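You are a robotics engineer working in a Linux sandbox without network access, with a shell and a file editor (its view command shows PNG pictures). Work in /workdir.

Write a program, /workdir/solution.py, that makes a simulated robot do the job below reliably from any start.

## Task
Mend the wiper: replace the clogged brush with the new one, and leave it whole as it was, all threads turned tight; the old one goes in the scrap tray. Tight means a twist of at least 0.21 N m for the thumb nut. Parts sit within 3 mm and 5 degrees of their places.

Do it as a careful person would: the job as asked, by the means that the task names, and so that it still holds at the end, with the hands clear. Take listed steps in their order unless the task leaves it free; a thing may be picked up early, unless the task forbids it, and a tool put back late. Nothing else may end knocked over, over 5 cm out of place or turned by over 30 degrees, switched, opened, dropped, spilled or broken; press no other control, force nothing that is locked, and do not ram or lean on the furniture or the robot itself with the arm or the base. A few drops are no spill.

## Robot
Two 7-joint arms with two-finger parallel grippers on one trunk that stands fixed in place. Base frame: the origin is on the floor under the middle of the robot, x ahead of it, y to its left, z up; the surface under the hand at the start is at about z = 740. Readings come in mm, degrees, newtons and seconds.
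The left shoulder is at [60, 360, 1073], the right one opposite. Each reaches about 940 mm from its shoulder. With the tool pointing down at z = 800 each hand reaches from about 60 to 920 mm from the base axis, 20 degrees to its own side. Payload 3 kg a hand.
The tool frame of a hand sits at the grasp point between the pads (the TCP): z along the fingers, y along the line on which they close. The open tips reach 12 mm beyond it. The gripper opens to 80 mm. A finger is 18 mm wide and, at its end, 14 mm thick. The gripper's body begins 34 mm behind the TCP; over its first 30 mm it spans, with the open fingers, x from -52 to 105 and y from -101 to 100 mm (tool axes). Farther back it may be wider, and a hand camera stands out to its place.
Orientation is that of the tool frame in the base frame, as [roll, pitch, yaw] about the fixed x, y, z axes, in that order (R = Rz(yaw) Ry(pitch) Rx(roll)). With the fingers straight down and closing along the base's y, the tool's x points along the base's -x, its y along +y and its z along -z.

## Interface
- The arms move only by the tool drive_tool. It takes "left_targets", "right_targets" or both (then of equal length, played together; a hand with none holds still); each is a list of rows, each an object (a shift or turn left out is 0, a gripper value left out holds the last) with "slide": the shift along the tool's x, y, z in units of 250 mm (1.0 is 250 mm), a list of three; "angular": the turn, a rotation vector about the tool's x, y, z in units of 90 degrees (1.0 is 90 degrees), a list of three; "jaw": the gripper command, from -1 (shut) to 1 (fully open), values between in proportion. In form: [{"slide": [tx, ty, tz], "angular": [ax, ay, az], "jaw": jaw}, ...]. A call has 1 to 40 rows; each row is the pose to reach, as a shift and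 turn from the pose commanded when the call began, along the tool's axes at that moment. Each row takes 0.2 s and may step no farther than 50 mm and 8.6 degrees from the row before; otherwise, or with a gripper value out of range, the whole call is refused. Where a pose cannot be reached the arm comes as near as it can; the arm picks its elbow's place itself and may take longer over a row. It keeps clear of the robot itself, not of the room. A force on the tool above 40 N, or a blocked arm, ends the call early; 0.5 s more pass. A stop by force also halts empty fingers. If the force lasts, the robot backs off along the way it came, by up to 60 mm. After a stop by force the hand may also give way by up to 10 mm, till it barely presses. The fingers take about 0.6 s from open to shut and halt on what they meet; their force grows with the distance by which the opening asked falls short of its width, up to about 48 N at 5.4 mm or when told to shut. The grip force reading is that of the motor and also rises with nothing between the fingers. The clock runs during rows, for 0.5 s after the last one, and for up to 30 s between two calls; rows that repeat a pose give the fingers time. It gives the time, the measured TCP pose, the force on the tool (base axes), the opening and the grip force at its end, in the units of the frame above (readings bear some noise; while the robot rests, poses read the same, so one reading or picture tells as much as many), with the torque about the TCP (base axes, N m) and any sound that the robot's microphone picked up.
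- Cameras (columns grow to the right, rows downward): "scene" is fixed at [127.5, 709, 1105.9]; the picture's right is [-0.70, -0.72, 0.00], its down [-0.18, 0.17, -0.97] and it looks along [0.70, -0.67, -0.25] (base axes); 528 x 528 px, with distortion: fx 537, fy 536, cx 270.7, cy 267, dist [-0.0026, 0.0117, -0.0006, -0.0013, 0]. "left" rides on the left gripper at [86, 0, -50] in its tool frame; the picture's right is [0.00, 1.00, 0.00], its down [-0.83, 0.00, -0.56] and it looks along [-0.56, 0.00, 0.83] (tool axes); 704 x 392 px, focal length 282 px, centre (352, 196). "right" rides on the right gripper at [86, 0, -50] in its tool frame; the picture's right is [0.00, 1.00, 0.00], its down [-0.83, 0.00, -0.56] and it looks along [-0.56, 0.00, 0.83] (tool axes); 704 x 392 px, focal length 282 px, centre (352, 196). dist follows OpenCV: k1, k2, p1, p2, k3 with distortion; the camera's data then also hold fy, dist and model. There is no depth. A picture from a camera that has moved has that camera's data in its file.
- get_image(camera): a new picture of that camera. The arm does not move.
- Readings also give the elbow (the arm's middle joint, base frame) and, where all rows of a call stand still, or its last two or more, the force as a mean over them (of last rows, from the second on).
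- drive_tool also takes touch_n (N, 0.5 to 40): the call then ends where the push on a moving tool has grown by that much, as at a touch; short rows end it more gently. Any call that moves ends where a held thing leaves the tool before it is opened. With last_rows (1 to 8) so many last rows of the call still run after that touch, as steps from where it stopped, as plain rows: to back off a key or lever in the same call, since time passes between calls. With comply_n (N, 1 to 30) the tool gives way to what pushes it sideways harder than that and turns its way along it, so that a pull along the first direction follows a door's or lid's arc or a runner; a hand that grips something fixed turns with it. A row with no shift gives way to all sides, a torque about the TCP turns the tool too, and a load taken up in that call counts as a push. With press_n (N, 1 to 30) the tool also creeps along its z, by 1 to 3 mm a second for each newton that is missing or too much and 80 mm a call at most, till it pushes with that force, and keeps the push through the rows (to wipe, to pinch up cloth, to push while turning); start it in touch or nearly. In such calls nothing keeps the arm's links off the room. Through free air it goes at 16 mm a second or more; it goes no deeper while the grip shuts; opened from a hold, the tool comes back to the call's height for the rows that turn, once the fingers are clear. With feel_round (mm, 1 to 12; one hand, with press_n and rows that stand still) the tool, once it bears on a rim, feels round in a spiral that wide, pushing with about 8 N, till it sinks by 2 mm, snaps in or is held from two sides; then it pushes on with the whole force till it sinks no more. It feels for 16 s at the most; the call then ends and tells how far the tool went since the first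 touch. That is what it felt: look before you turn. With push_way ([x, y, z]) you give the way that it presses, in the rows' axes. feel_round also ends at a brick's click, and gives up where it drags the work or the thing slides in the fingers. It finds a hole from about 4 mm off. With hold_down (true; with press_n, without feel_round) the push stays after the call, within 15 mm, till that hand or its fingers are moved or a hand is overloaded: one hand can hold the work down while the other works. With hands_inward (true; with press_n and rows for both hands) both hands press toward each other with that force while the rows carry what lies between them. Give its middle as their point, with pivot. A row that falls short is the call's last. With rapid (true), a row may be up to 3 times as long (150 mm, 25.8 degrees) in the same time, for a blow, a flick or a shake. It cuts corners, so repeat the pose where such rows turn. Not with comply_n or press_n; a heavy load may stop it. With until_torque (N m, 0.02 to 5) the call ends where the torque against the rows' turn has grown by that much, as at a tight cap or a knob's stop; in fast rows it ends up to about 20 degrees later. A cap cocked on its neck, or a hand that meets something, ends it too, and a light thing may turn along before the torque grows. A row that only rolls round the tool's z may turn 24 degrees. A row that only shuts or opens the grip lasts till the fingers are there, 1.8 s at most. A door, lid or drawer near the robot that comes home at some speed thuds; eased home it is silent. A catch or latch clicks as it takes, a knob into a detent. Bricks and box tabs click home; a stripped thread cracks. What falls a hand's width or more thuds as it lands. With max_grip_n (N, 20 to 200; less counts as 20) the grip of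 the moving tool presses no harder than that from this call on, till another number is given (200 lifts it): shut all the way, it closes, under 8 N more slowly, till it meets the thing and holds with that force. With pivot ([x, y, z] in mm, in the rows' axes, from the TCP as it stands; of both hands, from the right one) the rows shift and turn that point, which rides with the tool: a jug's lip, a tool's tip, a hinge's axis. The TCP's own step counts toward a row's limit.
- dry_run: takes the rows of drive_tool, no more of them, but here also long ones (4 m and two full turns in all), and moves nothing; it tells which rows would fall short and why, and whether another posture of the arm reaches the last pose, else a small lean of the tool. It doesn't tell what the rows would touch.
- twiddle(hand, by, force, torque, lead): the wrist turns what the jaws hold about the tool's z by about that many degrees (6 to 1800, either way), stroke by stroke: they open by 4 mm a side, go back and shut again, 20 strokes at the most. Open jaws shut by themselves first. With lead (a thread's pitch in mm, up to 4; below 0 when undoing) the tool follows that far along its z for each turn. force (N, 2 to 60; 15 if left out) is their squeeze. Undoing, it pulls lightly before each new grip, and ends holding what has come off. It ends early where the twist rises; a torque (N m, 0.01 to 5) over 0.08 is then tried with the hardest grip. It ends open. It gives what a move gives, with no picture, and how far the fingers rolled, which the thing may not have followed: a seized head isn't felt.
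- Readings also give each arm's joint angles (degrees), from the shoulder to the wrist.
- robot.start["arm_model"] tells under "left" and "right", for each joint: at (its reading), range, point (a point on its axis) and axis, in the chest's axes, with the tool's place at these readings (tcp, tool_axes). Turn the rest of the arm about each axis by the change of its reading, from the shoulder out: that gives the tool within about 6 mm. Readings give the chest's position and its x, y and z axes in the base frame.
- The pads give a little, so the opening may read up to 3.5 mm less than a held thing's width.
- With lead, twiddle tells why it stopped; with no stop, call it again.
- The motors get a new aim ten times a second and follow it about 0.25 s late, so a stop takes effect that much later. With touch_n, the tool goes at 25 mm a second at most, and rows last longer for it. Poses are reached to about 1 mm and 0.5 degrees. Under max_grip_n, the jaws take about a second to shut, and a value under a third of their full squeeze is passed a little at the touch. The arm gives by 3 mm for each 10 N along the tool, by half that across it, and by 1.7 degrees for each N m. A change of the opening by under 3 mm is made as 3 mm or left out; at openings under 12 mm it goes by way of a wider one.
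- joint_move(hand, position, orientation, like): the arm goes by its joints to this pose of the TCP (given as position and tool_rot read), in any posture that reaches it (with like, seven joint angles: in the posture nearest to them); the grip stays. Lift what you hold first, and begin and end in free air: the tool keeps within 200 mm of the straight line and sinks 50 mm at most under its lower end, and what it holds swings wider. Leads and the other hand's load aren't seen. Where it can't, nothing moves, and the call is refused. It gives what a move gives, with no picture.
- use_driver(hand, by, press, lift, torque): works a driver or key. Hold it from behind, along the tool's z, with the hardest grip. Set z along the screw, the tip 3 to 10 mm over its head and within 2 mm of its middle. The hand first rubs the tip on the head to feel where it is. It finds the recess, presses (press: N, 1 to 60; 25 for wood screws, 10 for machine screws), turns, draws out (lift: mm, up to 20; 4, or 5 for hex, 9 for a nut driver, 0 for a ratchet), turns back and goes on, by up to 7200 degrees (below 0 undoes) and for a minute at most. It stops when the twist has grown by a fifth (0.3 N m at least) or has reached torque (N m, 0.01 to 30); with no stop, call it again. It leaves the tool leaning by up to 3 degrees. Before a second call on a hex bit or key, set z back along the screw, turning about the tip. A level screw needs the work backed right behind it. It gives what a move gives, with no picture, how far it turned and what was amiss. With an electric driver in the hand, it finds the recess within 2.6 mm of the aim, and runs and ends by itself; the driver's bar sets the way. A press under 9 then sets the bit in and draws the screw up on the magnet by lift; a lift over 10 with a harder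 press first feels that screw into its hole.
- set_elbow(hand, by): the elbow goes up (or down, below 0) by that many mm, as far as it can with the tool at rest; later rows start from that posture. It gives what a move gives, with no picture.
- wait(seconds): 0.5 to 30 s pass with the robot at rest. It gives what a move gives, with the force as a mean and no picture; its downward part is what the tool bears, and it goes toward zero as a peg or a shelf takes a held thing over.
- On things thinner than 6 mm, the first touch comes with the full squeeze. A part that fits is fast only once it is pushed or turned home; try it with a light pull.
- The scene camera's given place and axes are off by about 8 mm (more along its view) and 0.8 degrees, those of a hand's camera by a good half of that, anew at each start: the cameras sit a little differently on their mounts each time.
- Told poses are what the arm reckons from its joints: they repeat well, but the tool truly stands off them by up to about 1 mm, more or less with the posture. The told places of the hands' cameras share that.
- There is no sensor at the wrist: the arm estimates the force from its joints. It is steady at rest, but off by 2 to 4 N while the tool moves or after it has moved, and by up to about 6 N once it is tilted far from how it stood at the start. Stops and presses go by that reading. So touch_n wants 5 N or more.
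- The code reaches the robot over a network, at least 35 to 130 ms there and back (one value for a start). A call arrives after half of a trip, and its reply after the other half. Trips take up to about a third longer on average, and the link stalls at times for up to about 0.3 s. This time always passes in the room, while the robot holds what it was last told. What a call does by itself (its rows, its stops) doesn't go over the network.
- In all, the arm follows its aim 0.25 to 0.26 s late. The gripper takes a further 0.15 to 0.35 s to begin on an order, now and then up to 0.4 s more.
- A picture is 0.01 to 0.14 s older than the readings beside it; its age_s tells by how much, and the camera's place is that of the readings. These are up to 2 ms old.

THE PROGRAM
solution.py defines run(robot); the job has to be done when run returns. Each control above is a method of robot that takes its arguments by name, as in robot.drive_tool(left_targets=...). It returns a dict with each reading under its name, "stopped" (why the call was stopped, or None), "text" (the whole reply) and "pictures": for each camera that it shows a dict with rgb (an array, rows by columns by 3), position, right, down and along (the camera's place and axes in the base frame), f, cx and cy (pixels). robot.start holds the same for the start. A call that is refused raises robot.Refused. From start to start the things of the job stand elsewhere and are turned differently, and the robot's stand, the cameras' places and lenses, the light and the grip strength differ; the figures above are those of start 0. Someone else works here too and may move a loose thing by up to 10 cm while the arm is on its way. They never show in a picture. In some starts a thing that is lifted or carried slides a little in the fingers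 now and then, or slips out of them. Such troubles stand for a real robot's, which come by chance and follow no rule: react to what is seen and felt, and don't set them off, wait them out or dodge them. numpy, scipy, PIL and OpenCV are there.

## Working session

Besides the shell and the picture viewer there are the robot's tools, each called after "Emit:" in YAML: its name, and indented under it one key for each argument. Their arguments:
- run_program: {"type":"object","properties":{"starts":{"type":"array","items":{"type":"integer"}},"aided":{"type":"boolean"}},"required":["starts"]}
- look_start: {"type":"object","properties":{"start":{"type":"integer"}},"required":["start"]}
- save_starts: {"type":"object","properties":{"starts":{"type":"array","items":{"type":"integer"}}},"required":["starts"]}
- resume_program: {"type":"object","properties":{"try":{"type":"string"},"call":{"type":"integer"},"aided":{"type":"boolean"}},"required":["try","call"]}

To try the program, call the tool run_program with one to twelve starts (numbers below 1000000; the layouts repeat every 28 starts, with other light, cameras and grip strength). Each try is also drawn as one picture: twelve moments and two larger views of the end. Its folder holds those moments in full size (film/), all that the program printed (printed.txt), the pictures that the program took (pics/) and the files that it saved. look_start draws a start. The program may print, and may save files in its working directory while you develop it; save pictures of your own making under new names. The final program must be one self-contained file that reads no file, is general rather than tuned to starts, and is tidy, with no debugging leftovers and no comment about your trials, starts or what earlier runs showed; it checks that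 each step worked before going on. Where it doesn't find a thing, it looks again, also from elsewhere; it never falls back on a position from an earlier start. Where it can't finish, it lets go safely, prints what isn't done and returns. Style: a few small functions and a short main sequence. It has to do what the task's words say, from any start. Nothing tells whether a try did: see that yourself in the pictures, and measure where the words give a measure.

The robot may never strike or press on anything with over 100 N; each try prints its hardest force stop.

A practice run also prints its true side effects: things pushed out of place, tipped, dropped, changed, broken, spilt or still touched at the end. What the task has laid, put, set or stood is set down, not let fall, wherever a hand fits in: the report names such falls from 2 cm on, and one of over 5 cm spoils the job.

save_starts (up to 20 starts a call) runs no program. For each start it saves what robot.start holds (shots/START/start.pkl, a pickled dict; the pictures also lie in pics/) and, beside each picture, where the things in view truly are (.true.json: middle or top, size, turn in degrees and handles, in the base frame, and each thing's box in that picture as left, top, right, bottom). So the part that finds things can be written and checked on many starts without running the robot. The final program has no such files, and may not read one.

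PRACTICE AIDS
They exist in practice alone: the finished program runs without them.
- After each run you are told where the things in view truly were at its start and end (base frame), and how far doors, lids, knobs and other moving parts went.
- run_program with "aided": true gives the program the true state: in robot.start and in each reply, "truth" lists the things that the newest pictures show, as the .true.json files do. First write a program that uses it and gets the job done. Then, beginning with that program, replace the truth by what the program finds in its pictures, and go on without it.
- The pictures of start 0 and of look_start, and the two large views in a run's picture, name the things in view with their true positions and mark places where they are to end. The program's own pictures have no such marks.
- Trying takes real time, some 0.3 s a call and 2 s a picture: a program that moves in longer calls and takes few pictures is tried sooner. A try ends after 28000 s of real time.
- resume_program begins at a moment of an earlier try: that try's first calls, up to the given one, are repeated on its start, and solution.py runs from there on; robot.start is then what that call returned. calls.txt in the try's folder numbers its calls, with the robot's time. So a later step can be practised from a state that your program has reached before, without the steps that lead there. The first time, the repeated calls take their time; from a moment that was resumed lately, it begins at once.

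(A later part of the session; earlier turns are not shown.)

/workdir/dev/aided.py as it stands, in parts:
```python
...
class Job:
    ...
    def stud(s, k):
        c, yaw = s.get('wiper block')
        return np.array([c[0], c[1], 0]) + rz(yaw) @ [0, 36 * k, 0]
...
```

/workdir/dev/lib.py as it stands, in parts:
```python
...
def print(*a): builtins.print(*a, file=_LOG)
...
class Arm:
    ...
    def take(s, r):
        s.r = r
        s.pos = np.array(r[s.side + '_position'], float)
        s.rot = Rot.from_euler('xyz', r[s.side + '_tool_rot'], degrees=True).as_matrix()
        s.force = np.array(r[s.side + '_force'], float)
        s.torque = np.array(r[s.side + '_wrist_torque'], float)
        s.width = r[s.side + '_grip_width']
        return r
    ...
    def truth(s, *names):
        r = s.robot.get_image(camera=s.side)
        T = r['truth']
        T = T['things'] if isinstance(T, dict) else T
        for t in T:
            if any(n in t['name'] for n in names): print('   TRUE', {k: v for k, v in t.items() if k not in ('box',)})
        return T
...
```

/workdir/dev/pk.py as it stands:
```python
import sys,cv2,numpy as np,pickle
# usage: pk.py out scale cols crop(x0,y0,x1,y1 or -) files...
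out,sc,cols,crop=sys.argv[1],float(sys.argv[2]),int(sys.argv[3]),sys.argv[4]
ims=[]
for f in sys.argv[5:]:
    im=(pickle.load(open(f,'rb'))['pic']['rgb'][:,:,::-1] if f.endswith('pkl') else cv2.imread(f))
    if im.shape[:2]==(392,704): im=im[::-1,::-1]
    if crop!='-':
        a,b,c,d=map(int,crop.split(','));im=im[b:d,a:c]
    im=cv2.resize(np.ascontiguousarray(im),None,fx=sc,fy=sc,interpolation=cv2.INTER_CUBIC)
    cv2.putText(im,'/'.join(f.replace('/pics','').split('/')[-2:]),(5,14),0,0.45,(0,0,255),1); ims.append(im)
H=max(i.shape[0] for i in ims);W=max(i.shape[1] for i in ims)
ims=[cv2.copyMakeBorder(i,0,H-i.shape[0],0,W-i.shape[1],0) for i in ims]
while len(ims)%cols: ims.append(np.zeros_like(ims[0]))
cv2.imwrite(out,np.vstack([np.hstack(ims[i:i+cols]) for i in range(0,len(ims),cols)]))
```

View /tmp/a.png

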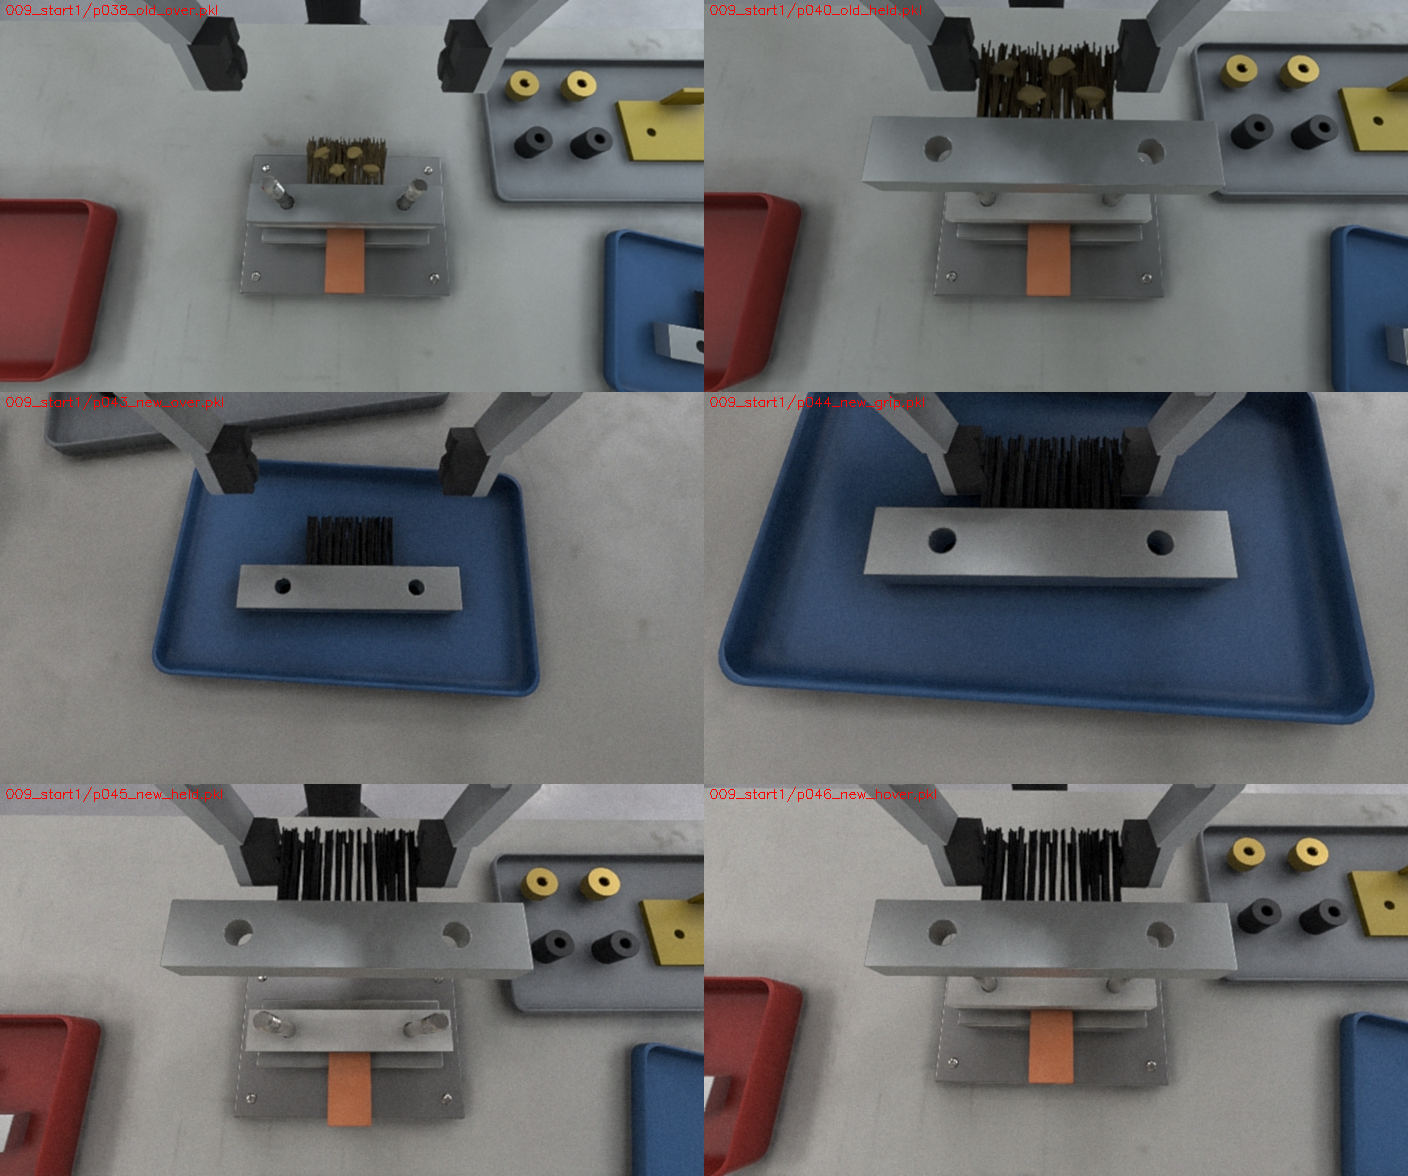

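View /tmp/b.png

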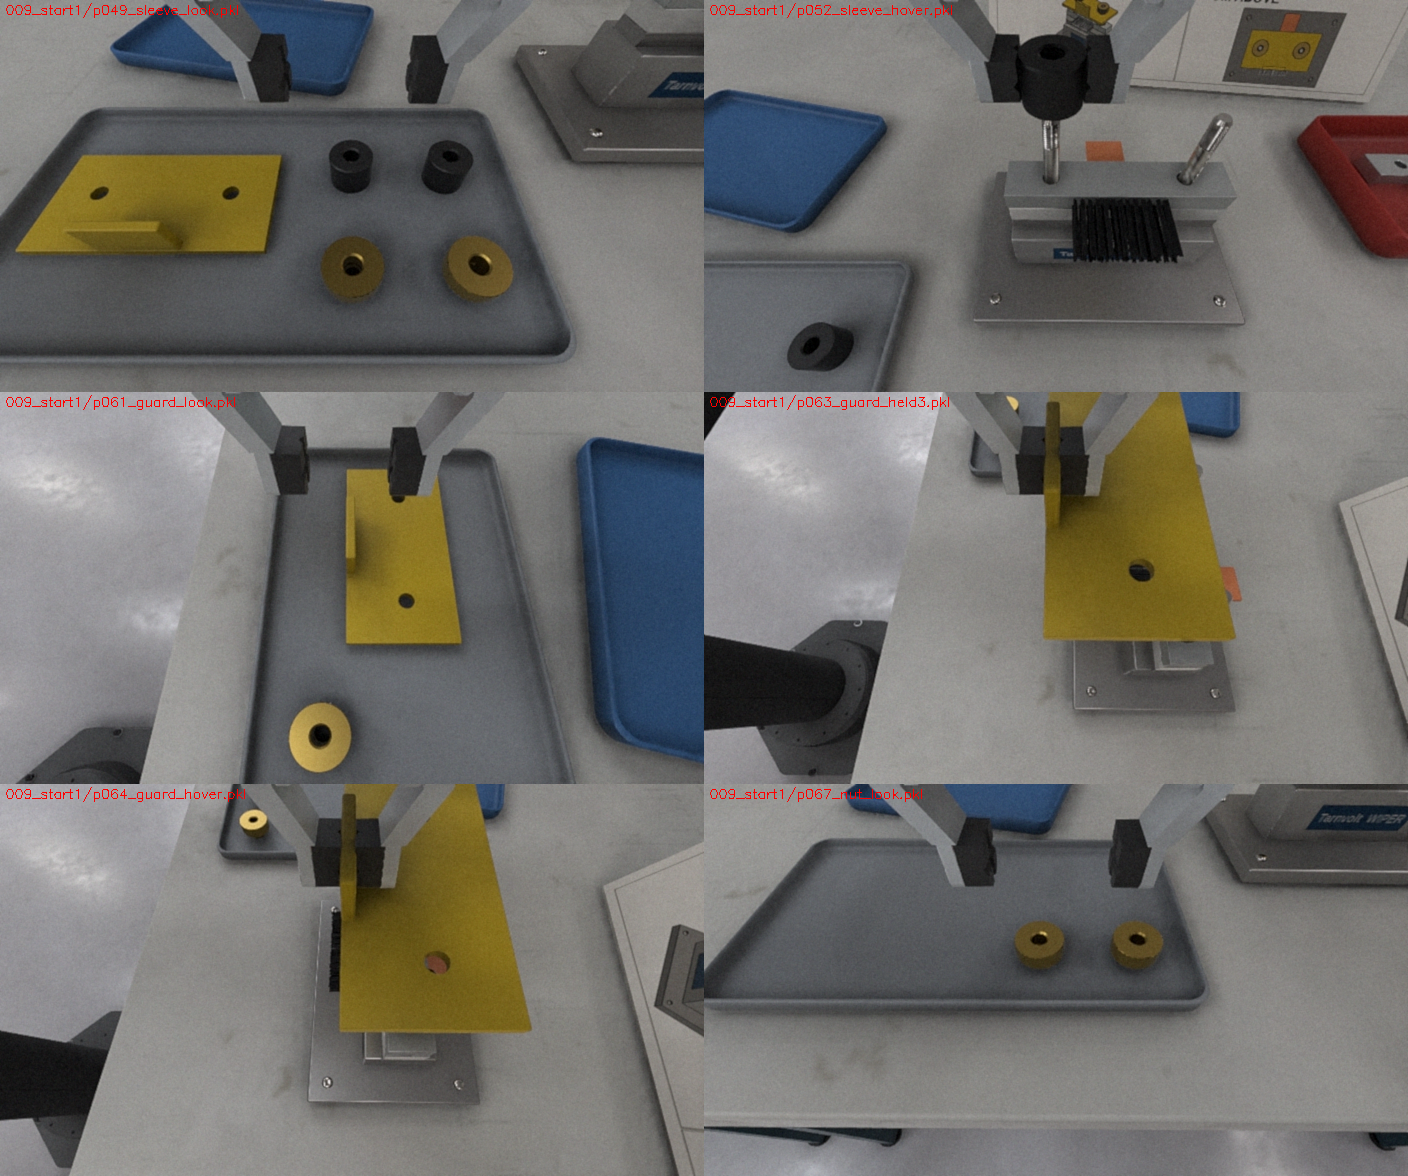

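```bash
cd /workdir; python dev/pk.py /tmp/a.png 2.2 2 190,110,530,392 runs/009_start1/p004*.pkl runs/009_start1/p045*.pkl runs/009_start1/p052*.pkl runs/009_start1/p064*.pkl
```

```text
(no output)
```

View /tmp/a.png

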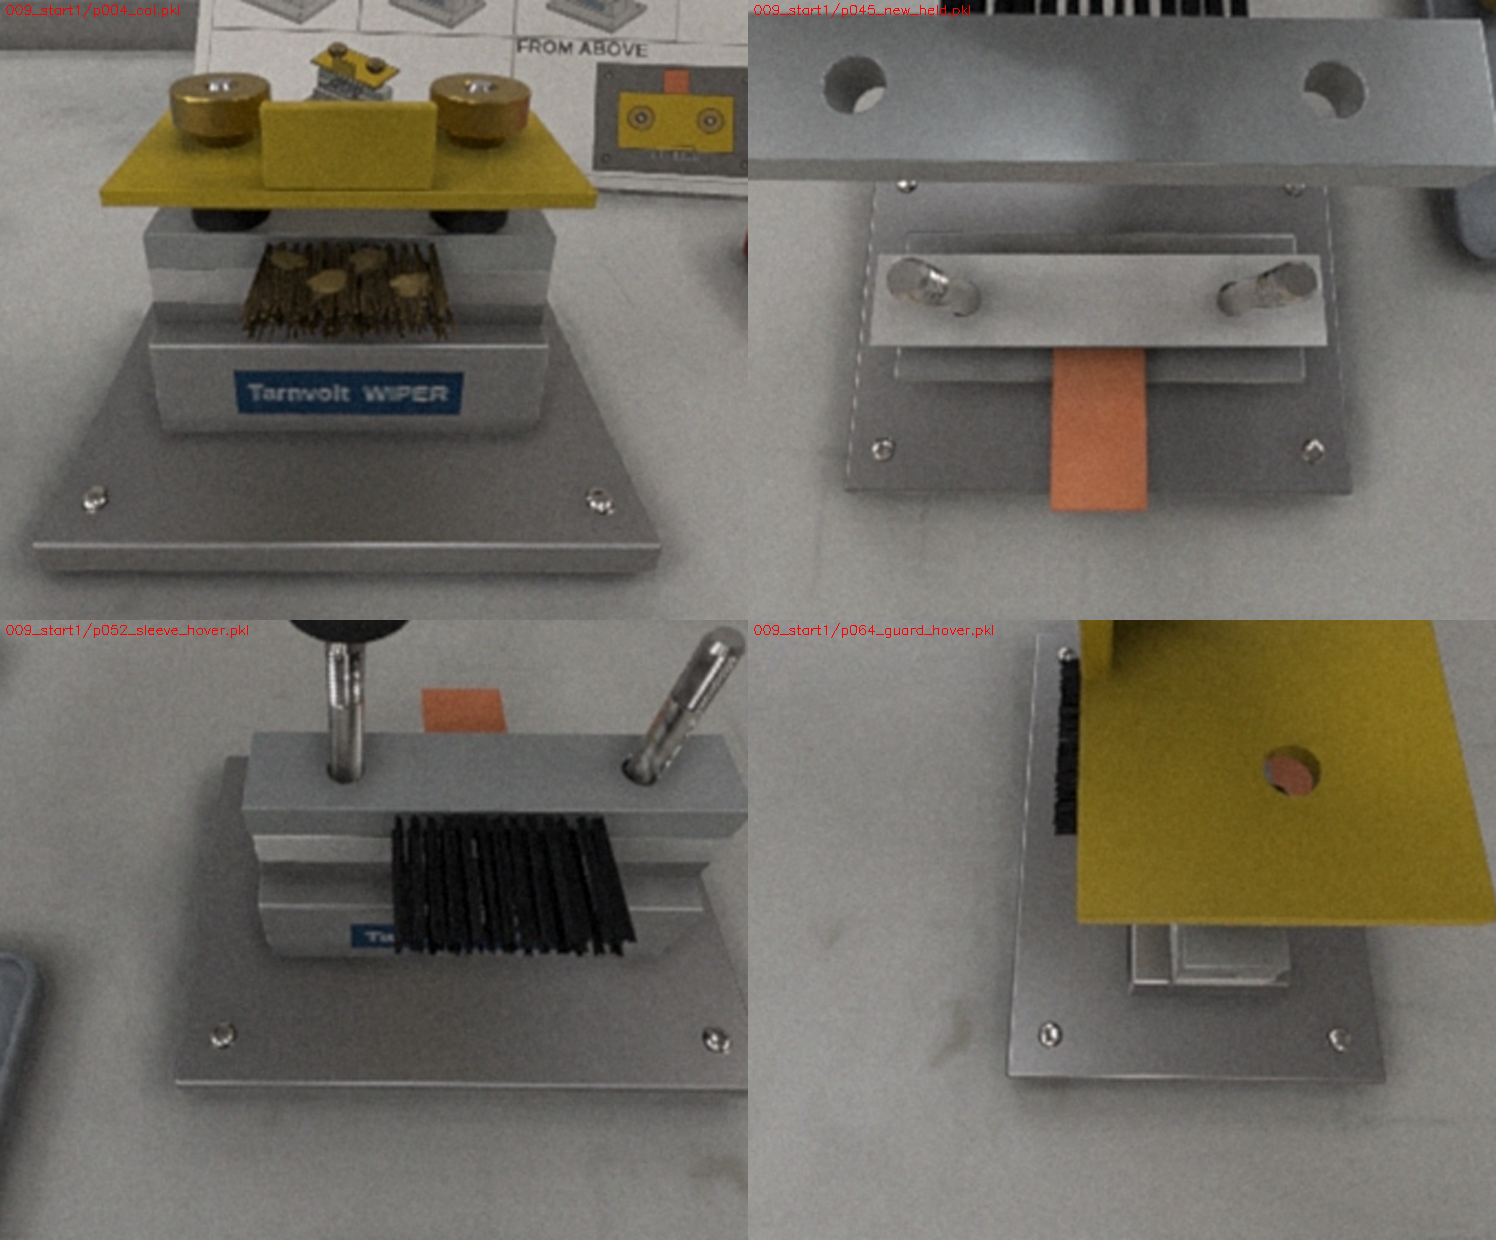

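```bash
cd /workdir; ls runs/009_start1/pics | head -20; ls runs/009_start1/pics | wc -l; head -20 runs/009_start1/calls.txt | cut -c1-150; python dev/pk.py /tmp/a.png 4 3 280,20,420,140 runs/009_start1/p009*.pkl runs/009_start1/p010*.pkl runs/009_start1/p025*.pkl runs/009_start1/p020*.pkl runs/009_start6/p0*nut_hover.pkl runs/009_start6/p0*sleeve_hover.pkl runs/009_start6/p0*sleeve_pick.pkl | true
```

```text
000_left.json
000_left.png
000_right.json
000_right.png
000_scene.json
000_scene.png
005_left.json
005_left.png
007_left.json
007_left.png
010_left.json
010_left.png
012_left.json
012_left.png
014_left.json
014_left.png
019_left.json
019_left.png
043_left.json
043_left.png
186
1 1.3 s drive_tool
2 3.1 s drive_tool
3 5.0 s drive_tool
4 5.1 s get_image
5 7.6 s drive_tool
6 7.7 s get_image
7 11.3 s drive_tool
8 11.4 s get_image
9 13.9 s drive_tool
10 14.0 s get_image
11 15.5 s drive_tool
12 15.6 s get_image
13 16.4 s drive_tool
14 17.8 s drive_tool
15 18.6 s drive_tool
16 18.7 s get_image
17 19.7 s drive_tool
18 30.9 s drive_tool
19 31.7 s drive_tool
20 42.5 s drive_tool
```

View /tmp/a.png

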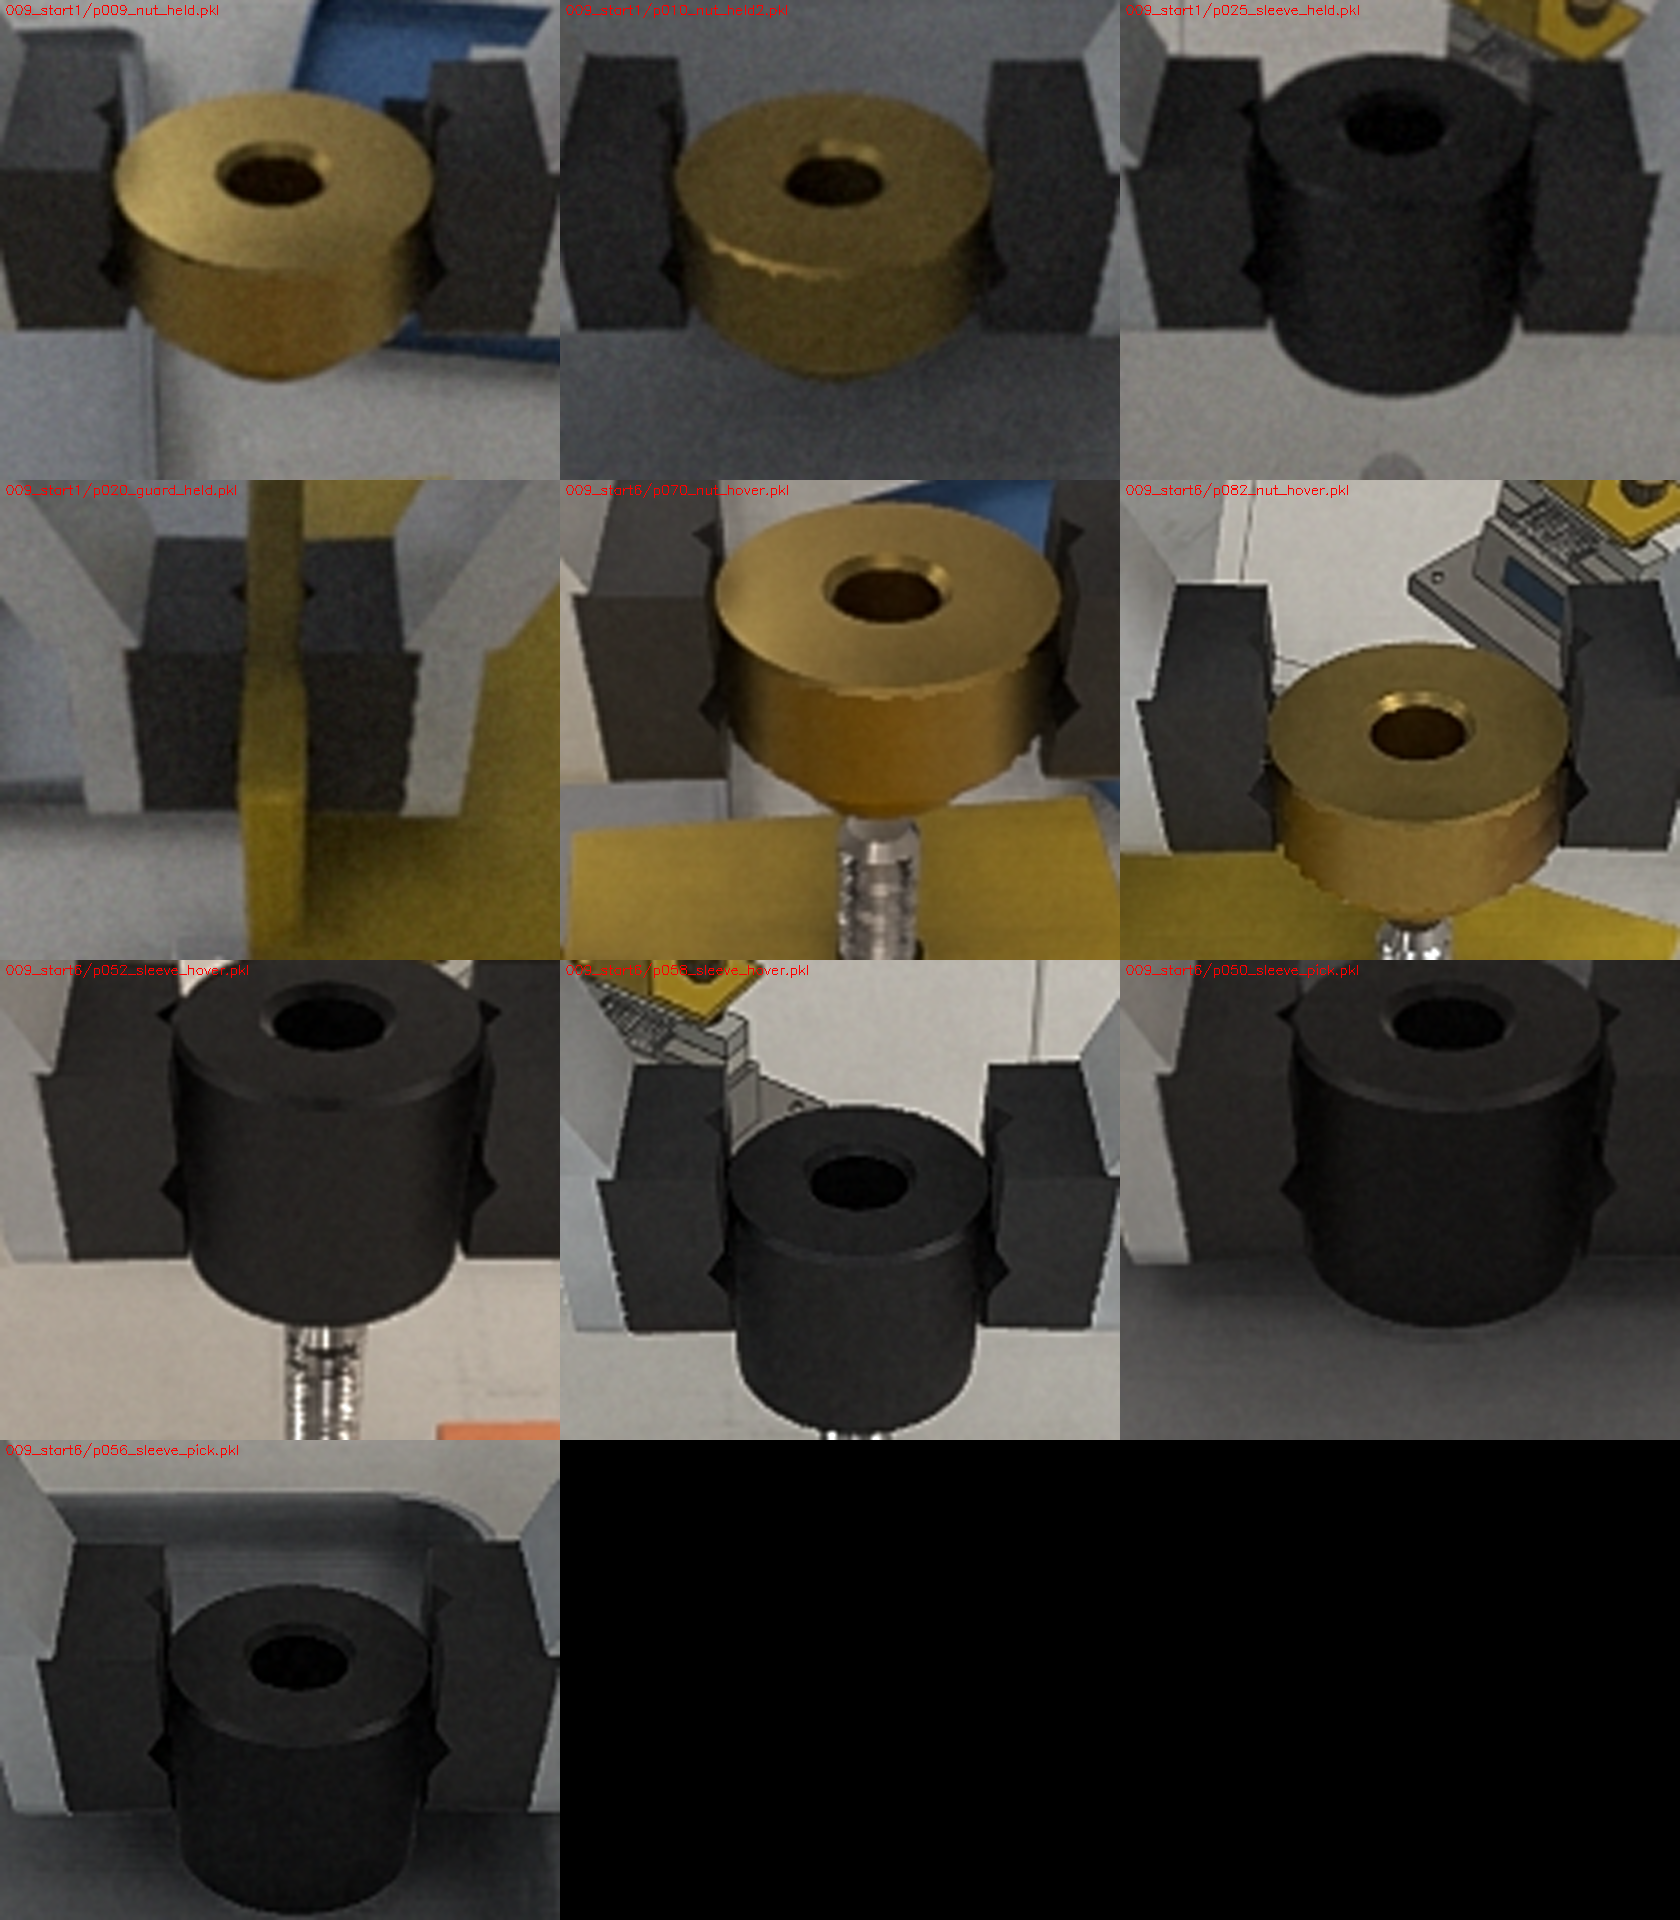

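```bash
mkdir -p /workdir/dev && cd /workdir/dev && cat > vis.py <<'E'
from collections import namedtuple

import cv2
import numpy as np
from scipy.optimize import least_squares
from scipy.spatial.transform import Rotation

Solid = namedtuple("Solid", "kind middle half drawn")


def box(x, y, z, drawn=True):
    low, high = np.array([x, y, z], float).T
    return Solid("box", (low + high) / 2, (high - low) / 2, drawn)


def rod(radius, z, y=0.0, drawn=True):
    return Solid("rod", np.array([0, y, np.mean(z)]), np.array([radius, radius, (z[1] - z[0]) / 2]), drawn)


def rim(radius, z, y=0.0):
    return Solid("rim", np.array([0, y, z]), np.array([radius, radius, 0]), True)


def pose(xyz=(0, 0, 0), yaw=0.0, pitch=0.0, roll=0.0):
    result = np.eye(4)
    result[:3, :3] = Rotation.from_euler("xyz", [roll, pitch, yaw], degrees=True).as_matrix()
    result[:3, 3] = xyz
    return result


def nudge(six):
    return pose(six[:3], *six[3:])


def carry(frame, points):
    return points @ frame[..., :3, :3].swapaxes(-1, -2) + (frame[..., None, :3, 3] if frame.ndim > 2 else frame[:3, 3])


inv = np.linalg.inv


def outline(solid, eye, gap):
    """Points along the edges of a solid as seen from eye, with their directions."""
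    half, lines, points, ways = solid.half, [], [], []
    if solid.kind == "box":
        for axis in range(3):
            for signs in ((1, 1, 1), (1, 1, -1), (1, -1, 1), (1, -1, -1)):
                lines.append((half * np.roll(signs, axis) * (np.arange(3) != axis), axis))
    else:
        angle = np.linspace(0, 2 * np.pi, int(4 * np.pi * half[0] / gap), endpoint=False)
        circle = np.c_[np.cos(angle), np.sin(angle), 0 * angle]
        for z in {half[2], -half[2]}:
            points.append(circle * half[0] + [0, 0, z])
            ways.append(np.cross([0, 0, 1], circle))
        x, y = (eye - solid.middle)[:2]
        if solid.kind == "rod" and np.hypot(x, y) > half[0]:
            for a in np.arctan2(y, x) + np.array([1, -1]) * np.arccos(half[0] / np.hypot(x, y)):
                lines.append((half[0] * np.array([np.cos(a), np.sin(a), 0]), 2))
    for middle, axis in lines:
        count = int(2 * half[axis] / gap)
        way = np.tile(np.eye(3)[axis], (count, 1))
        points.append(middle + way * ((np.arange(count) + 0.5 - count / 2) * gap)[:, None])
        ways.append(way)
    return np.vstack(points) + solid.middle, np.vstack(ways)


def hides(solid, eye, points):
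    """Which of the points the solid covers, seen from eye."""
    half = solid.half - 0.1
    start, ray = points - solid.middle, eye - points + 1e-9
    ends = np.sort([(-half - start) / ray, (half - start) / ray], axis=0)
    enter, leave = ends[0].max(1), ends[1].min(1)
    if solid.kind == "rod":
        a = (ray[:, :2] ** 2).sum(1)
        b = (start[:, :2] * ray[:, :2]).sum(1) / a
        room = np.sqrt(np.maximum(b * b - ((start[:, :2] ** 2).sum(1) - half[0] ** 2) / a, 0))
        enter, leave = np.maximum(enter, -b - room), np.minimum(leave, -b + room)
    return (solid.kind != "rim") & (np.maximum(enter, 0) < np.minimum(leave, 1))


def fingers(width):
    parts = []
    for side in (1, -1):
        for inner, outer, z in ((1, 17, (-13, 13)), (4, 32, (-30, -2)), (12, 70, (-60, -15))):
            parts.append(box((-10, 10), sorted(side * (width / 2 + np.array([inner, outer]))), z, False))
    return parts


class View:
    """A picture of a hand camera, with the place of the camera and of the fingers."""

    def __init__(self, picture, tool, width):
        self.image = cv2.GaussianBlur(np.asarray(picture["rgb"], np.float32), (0, 0), 0.7)
        self.told = pose(picture["position"])
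        self.told[:3, :3] = Rotation.from_matrix(np.array([picture[k] for k in ("right", "down", "along")]).T).as_matrix()
        self.camera = self.told
        self.focal, self.centre = picture["f"], np.array([picture["cx"], picture["cy"]])
        self.tool = tool
        self.covers = [(fingers(width), tool)]

    def pixels(self, seen):
        return seen[..., :2] / np.maximum(seen[..., 2:], 1) * self.focal + self.centre

    def inside(self, uv, margin=4):
        return ((uv > margin) & (uv < np.array(self.image.shape[1::-1]) - margin)).all(-1)

    def edges(self, solids, place, covers=()):
        """The edge points of a thing that this picture shows, and their normals in the picture."""
        seen = inv(self.camera) @ place
        eye = inv(seen)[:3, 3]
        gap = np.clip(np.linalg.norm(eye - solids[0].middle) / 70, 1.5, 4)
        points, ways = map(np.vstack, zip(*[outline(s, eye, gap) for s in solids if s.drawn]))
        uv = self.pixels(carry(seen, points))
        along = self.pixels(carry(seen, points + ways * gap)) - uv
        length = np.linalg.norm(along, axis=1)
        keep = self.inside(uv) & (length > 0.7)
        for others, other_place in [(solids, place), *self.covers, *covers]:
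            into = inv(other_place) @ place
            for solid in others:
                keep &= ~hides(solid, carry(into, eye), carry(into, points))
        return points[keep], along[keep][:, ::-1] * [1, -1] / length[keep, None]

    def snap(self, uv, normals, reach):
        """The sharpest change of colour near each pixel, along its normal, and how clear it is."""
        steps = np.arange(-reach - 1, reach + 1.1, 0.5)
        profile = 0
        for aside in (-1.5, -0.5, 0.5, 1.5):
            grid = (uv + aside * normals[:, ::-1] * [1, -1])[:, None] + steps[:, None] * normals[:, None]
            profile = profile + cv2.remap(self.image, grid.astype(np.float32), None, cv2.INTER_LINEAR, borderMode=cv2.BORDER_REPLICATE) / 4
        slope = np.linalg.norm(profile[:, 2:] - profile[:, :-2], axis=2)
        before, here, after = slope[:, :-2], slope[:, 1:-1], slope[:, 2:]
        peaks = np.sqrt(here) * ((here > before) & (here >= after)) * np.exp(-0.7 * (steps[2:-2] / reach) ** 2)
        at = np.arange(len(uv)), peaks.argmax(1)
        bend = np.maximum(2 * here[at] - before[at] - after[at], 1e-3)
        offset = steps[2:-2][at[1]] + np.clip(0.25 * (after[at] - before[at]) / bend, -0.5, 0.5)
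        clear = (peaks[at] > 0) * here[at] ** 2 / (here[at] ** 2 + 36)
        return uv + offset[:, None] * normals, clear
E
cat > ds.py <<'E'
import pickle, glob, numpy as np, cv2
from vis import *
np.set_printoptions(suppress=True, precision=2, linewidth=170)
STARTS=[0,1,2,3,6,8,12,19,20,23]
def load(f):
    d=pickle.load(open(f,'rb'))
    T=np.eye(4); T[:3,:3]=d['rot']; T[:3,3]=d['pos']
    v=View(d['pic'],T,d['width']); v.truth=d['truth'] or []; v.side=d.get('side'); v.name=f; v.width=d['width']; v.rgb=d['pic']['rgb']
    if isinstance(v.truth,dict): v.truth=v.truth['things']
    return v
def files(s,pat='*',run='009'): return sorted(glob.glob('/workdir/runs/%s_start%d/p*_%s.pkl'%(run,s,pat)))
def true(v,name,near=None):
    c=[t for t in v.truth if t['name']==name]
    if near is not None: c.sort(key=lambda t:np.linalg.norm(np.array(t['centre'][:2])-near[:2]))
    return c[0] if c else None
def draw(v,items,sc=3,crop=None):
    im=cv2.resize(v.rgb[:,:,::-1],None,fx=sc,fy=sc,interpolation=cv2.INTER_CUBIC)
    allp=[]
    for k,(solids,place,*cov) in enumerate(items):
        p,n=v.edges(solids,place,cov[0] if cov else ())
        uv=v.pixels(carry(inv(v.camera)@place,p)); allp.append(uv)
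        for u in uv: cv2.circle(im,tuple(np.round(((u+.5)*sc-.5)*16).astype(int)),16,[(0,0,255),(0,255,0),(255,0,0),(255,0,255)][k%4],-1,cv2.LINE_AA,4)
    if crop is None:
        a=np.vstack(allp); lo=np.maximum(a.min(0)-12,0); hi=a.max(0)+12; crop=(*lo,*hi)
    a,b,c,d=(np.array(crop)*sc).astype(int)
    im=np.ascontiguousarray(im[b:d,a:c][::-1,::-1])
    cv2.putText(im,'/'.join(v.name.split('/')[-2:]),(5,14),0,0.45,(0,255,255),1)
    return im
def mont(ims,cols,out='/tmp/a.png'):
    H=max(i.shape[0] for i in ims);W=max(i.shape[1] for i in ims)
    ims=[cv2.copyMakeBorder(i,0,H-i.shape[0],0,W-i.shape[1],0) for i in ims]
    while len(ims)%cols: ims.append(np.zeros_like(ims[0]))
    cv2.imwrite(out,np.vstack([np.hstack(ims[i:i+cols]) for i in range(0,len(ims),cols)]))
E
cat > t1.py <<'E'
from ds import *
D=dict(bx=60,by=85,bz=10,kx=25,ky=60,kz=50,gf=-34,gb=28,gy=60,g0=102,g1=107,t0=-34,t1=-29,ty=22,tz=128,nr=14,n0=113,n1=123,cr=8,lab0=22,lab1=38,laby=35)
def model(D):
    g=type('D',(),D)
    body=[box((-g.bx,g.bx),(-g.by,g.by),(0,g.bz)),box((-g.kx,g.kx),(-g.ky,g.ky),(g.bz,g.kz)),box((-12,12),(-60,60),(50,58)),box((-12,12),(-60,60),(58,70)),box((-12,12),(-60,60),(70,82)),box((-45,-12),(-26,26),(70,82),False)]
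    body+=[box((g.gf,g.gb),(-g.gy,g.gy),(g.g0,g.g1)),box((g.t0,g.t1),(-g.ty,g.ty),(g.g1,g.tz))]
    for y in (36,-36): body+=[rod(12,(82,102),y),rod(g.nr,(g.n0,g.n1),y),rod(g.cr,(107,g.n0),y)]
    return body
def fit(views,solids,x0,sig,reaches):
    x=np.array(x0,float)
    for reach in reaches:
        obs=[]
        for v in views:
            v.camera=v.told@nudge(x[4:]); P=pose(x[:3],x[3])
            p,n=v.edges(solids,P); uv=v.pixels(carry(inv(v.camera)@P,p))
            obs.append((v,p,n,*v.snap(uv,n,reach)))
        def res(y):
            out=[(y-x0)/sig*.3]
            P=pose(y[:3],y[3]);M=nudge(y[4:])
            for v,p,n,t,w in obs: out.append(w*((v.pixels(carry(inv(v.told@M)@P,p))-t)*n).sum(1))
            return np.concatenate(out)
        r=least_squares(res,x,loss='cauchy',f_scale=reach/4,max_nfev=10);x=r.x
    for v in views: v.camera=v.told@nudge(x[4:])
    return x,np.median(abs(r.fun))
if __name__=='__main__':
  for s in STARTS:
    vs=[load(f) for f in files(s,'cal')[:5]]
    t=true(vs[0],'wiper block')
    x0=np.array([*t['centre'][:2],740,0,0,0,0,0,0,0])
    x,e=fit(vs,model(D),x0,np.array([20,20,20,5,5,5,5,1,1,1]),[20,14,10,6,4,3,2,2])
    print(s,vs[0].side,x-x0,e)
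    if s==1: mont([draw(v,[(model(D),pose(x[:3],x[3]))],2.5) for v in vs[1:]],2)
E
time python t1.py
```

```text
0 left [-0.12 -0.03  0.28  0.19  3.4   3.31  7.96 -0.2   0.37 -0.11] 0.4577458718890776
1 left [-0.44 -0.22 -1.31  0.13 -0.7  -1.87 -7.95 -0.47 -0.27  0.48] 0.3748076731874472
2 left [ 0.07 -0.02  0.28  0.27 -6.4   1.48 -5.52 -0.34 -0.14 -0.33] 0.37141100439333224
3 left [ 0.23  0.57  0.63 -0.24  0.84  4.8  -2.14  0.45 -0.07  0.35] 0.40768300624043297
6 left [ 0.33  0.62 -1.6   0.9   3.11 -2.36  0.92 -0.2   0.23  0.39] 0.3805541953698967
8 left [ 0.6  -0.15  0.98 -0.7   0.12 -4.96 -0.61  0.89  0.21  0.14] 0.4658834939951789
12 left [-0.33 -0.47  0.3   0.13  0.68  1.31 -7.37 -0.12  0.78  0.19] 0.42553746730779196
19 left [ 1.28  0.12 -1.73 -0.26  0.44 -1.68  5.63  0.22 -0.1   0.38] 0.4076830163839348
20 right [ 0.22  0.09 -0.14 -0.29 -0.74  6.67 -3.39  0.23  0.05 -0.12] 0.38528266122477106
23 left [ 0.11 -0.24  0.29 -0.45 -0.41  1.23 -3.28  1.02  0.46  0.65] 0.4033976901697503
real	0m10.159s
user	0m18.967s
sys	0m0.137s
```

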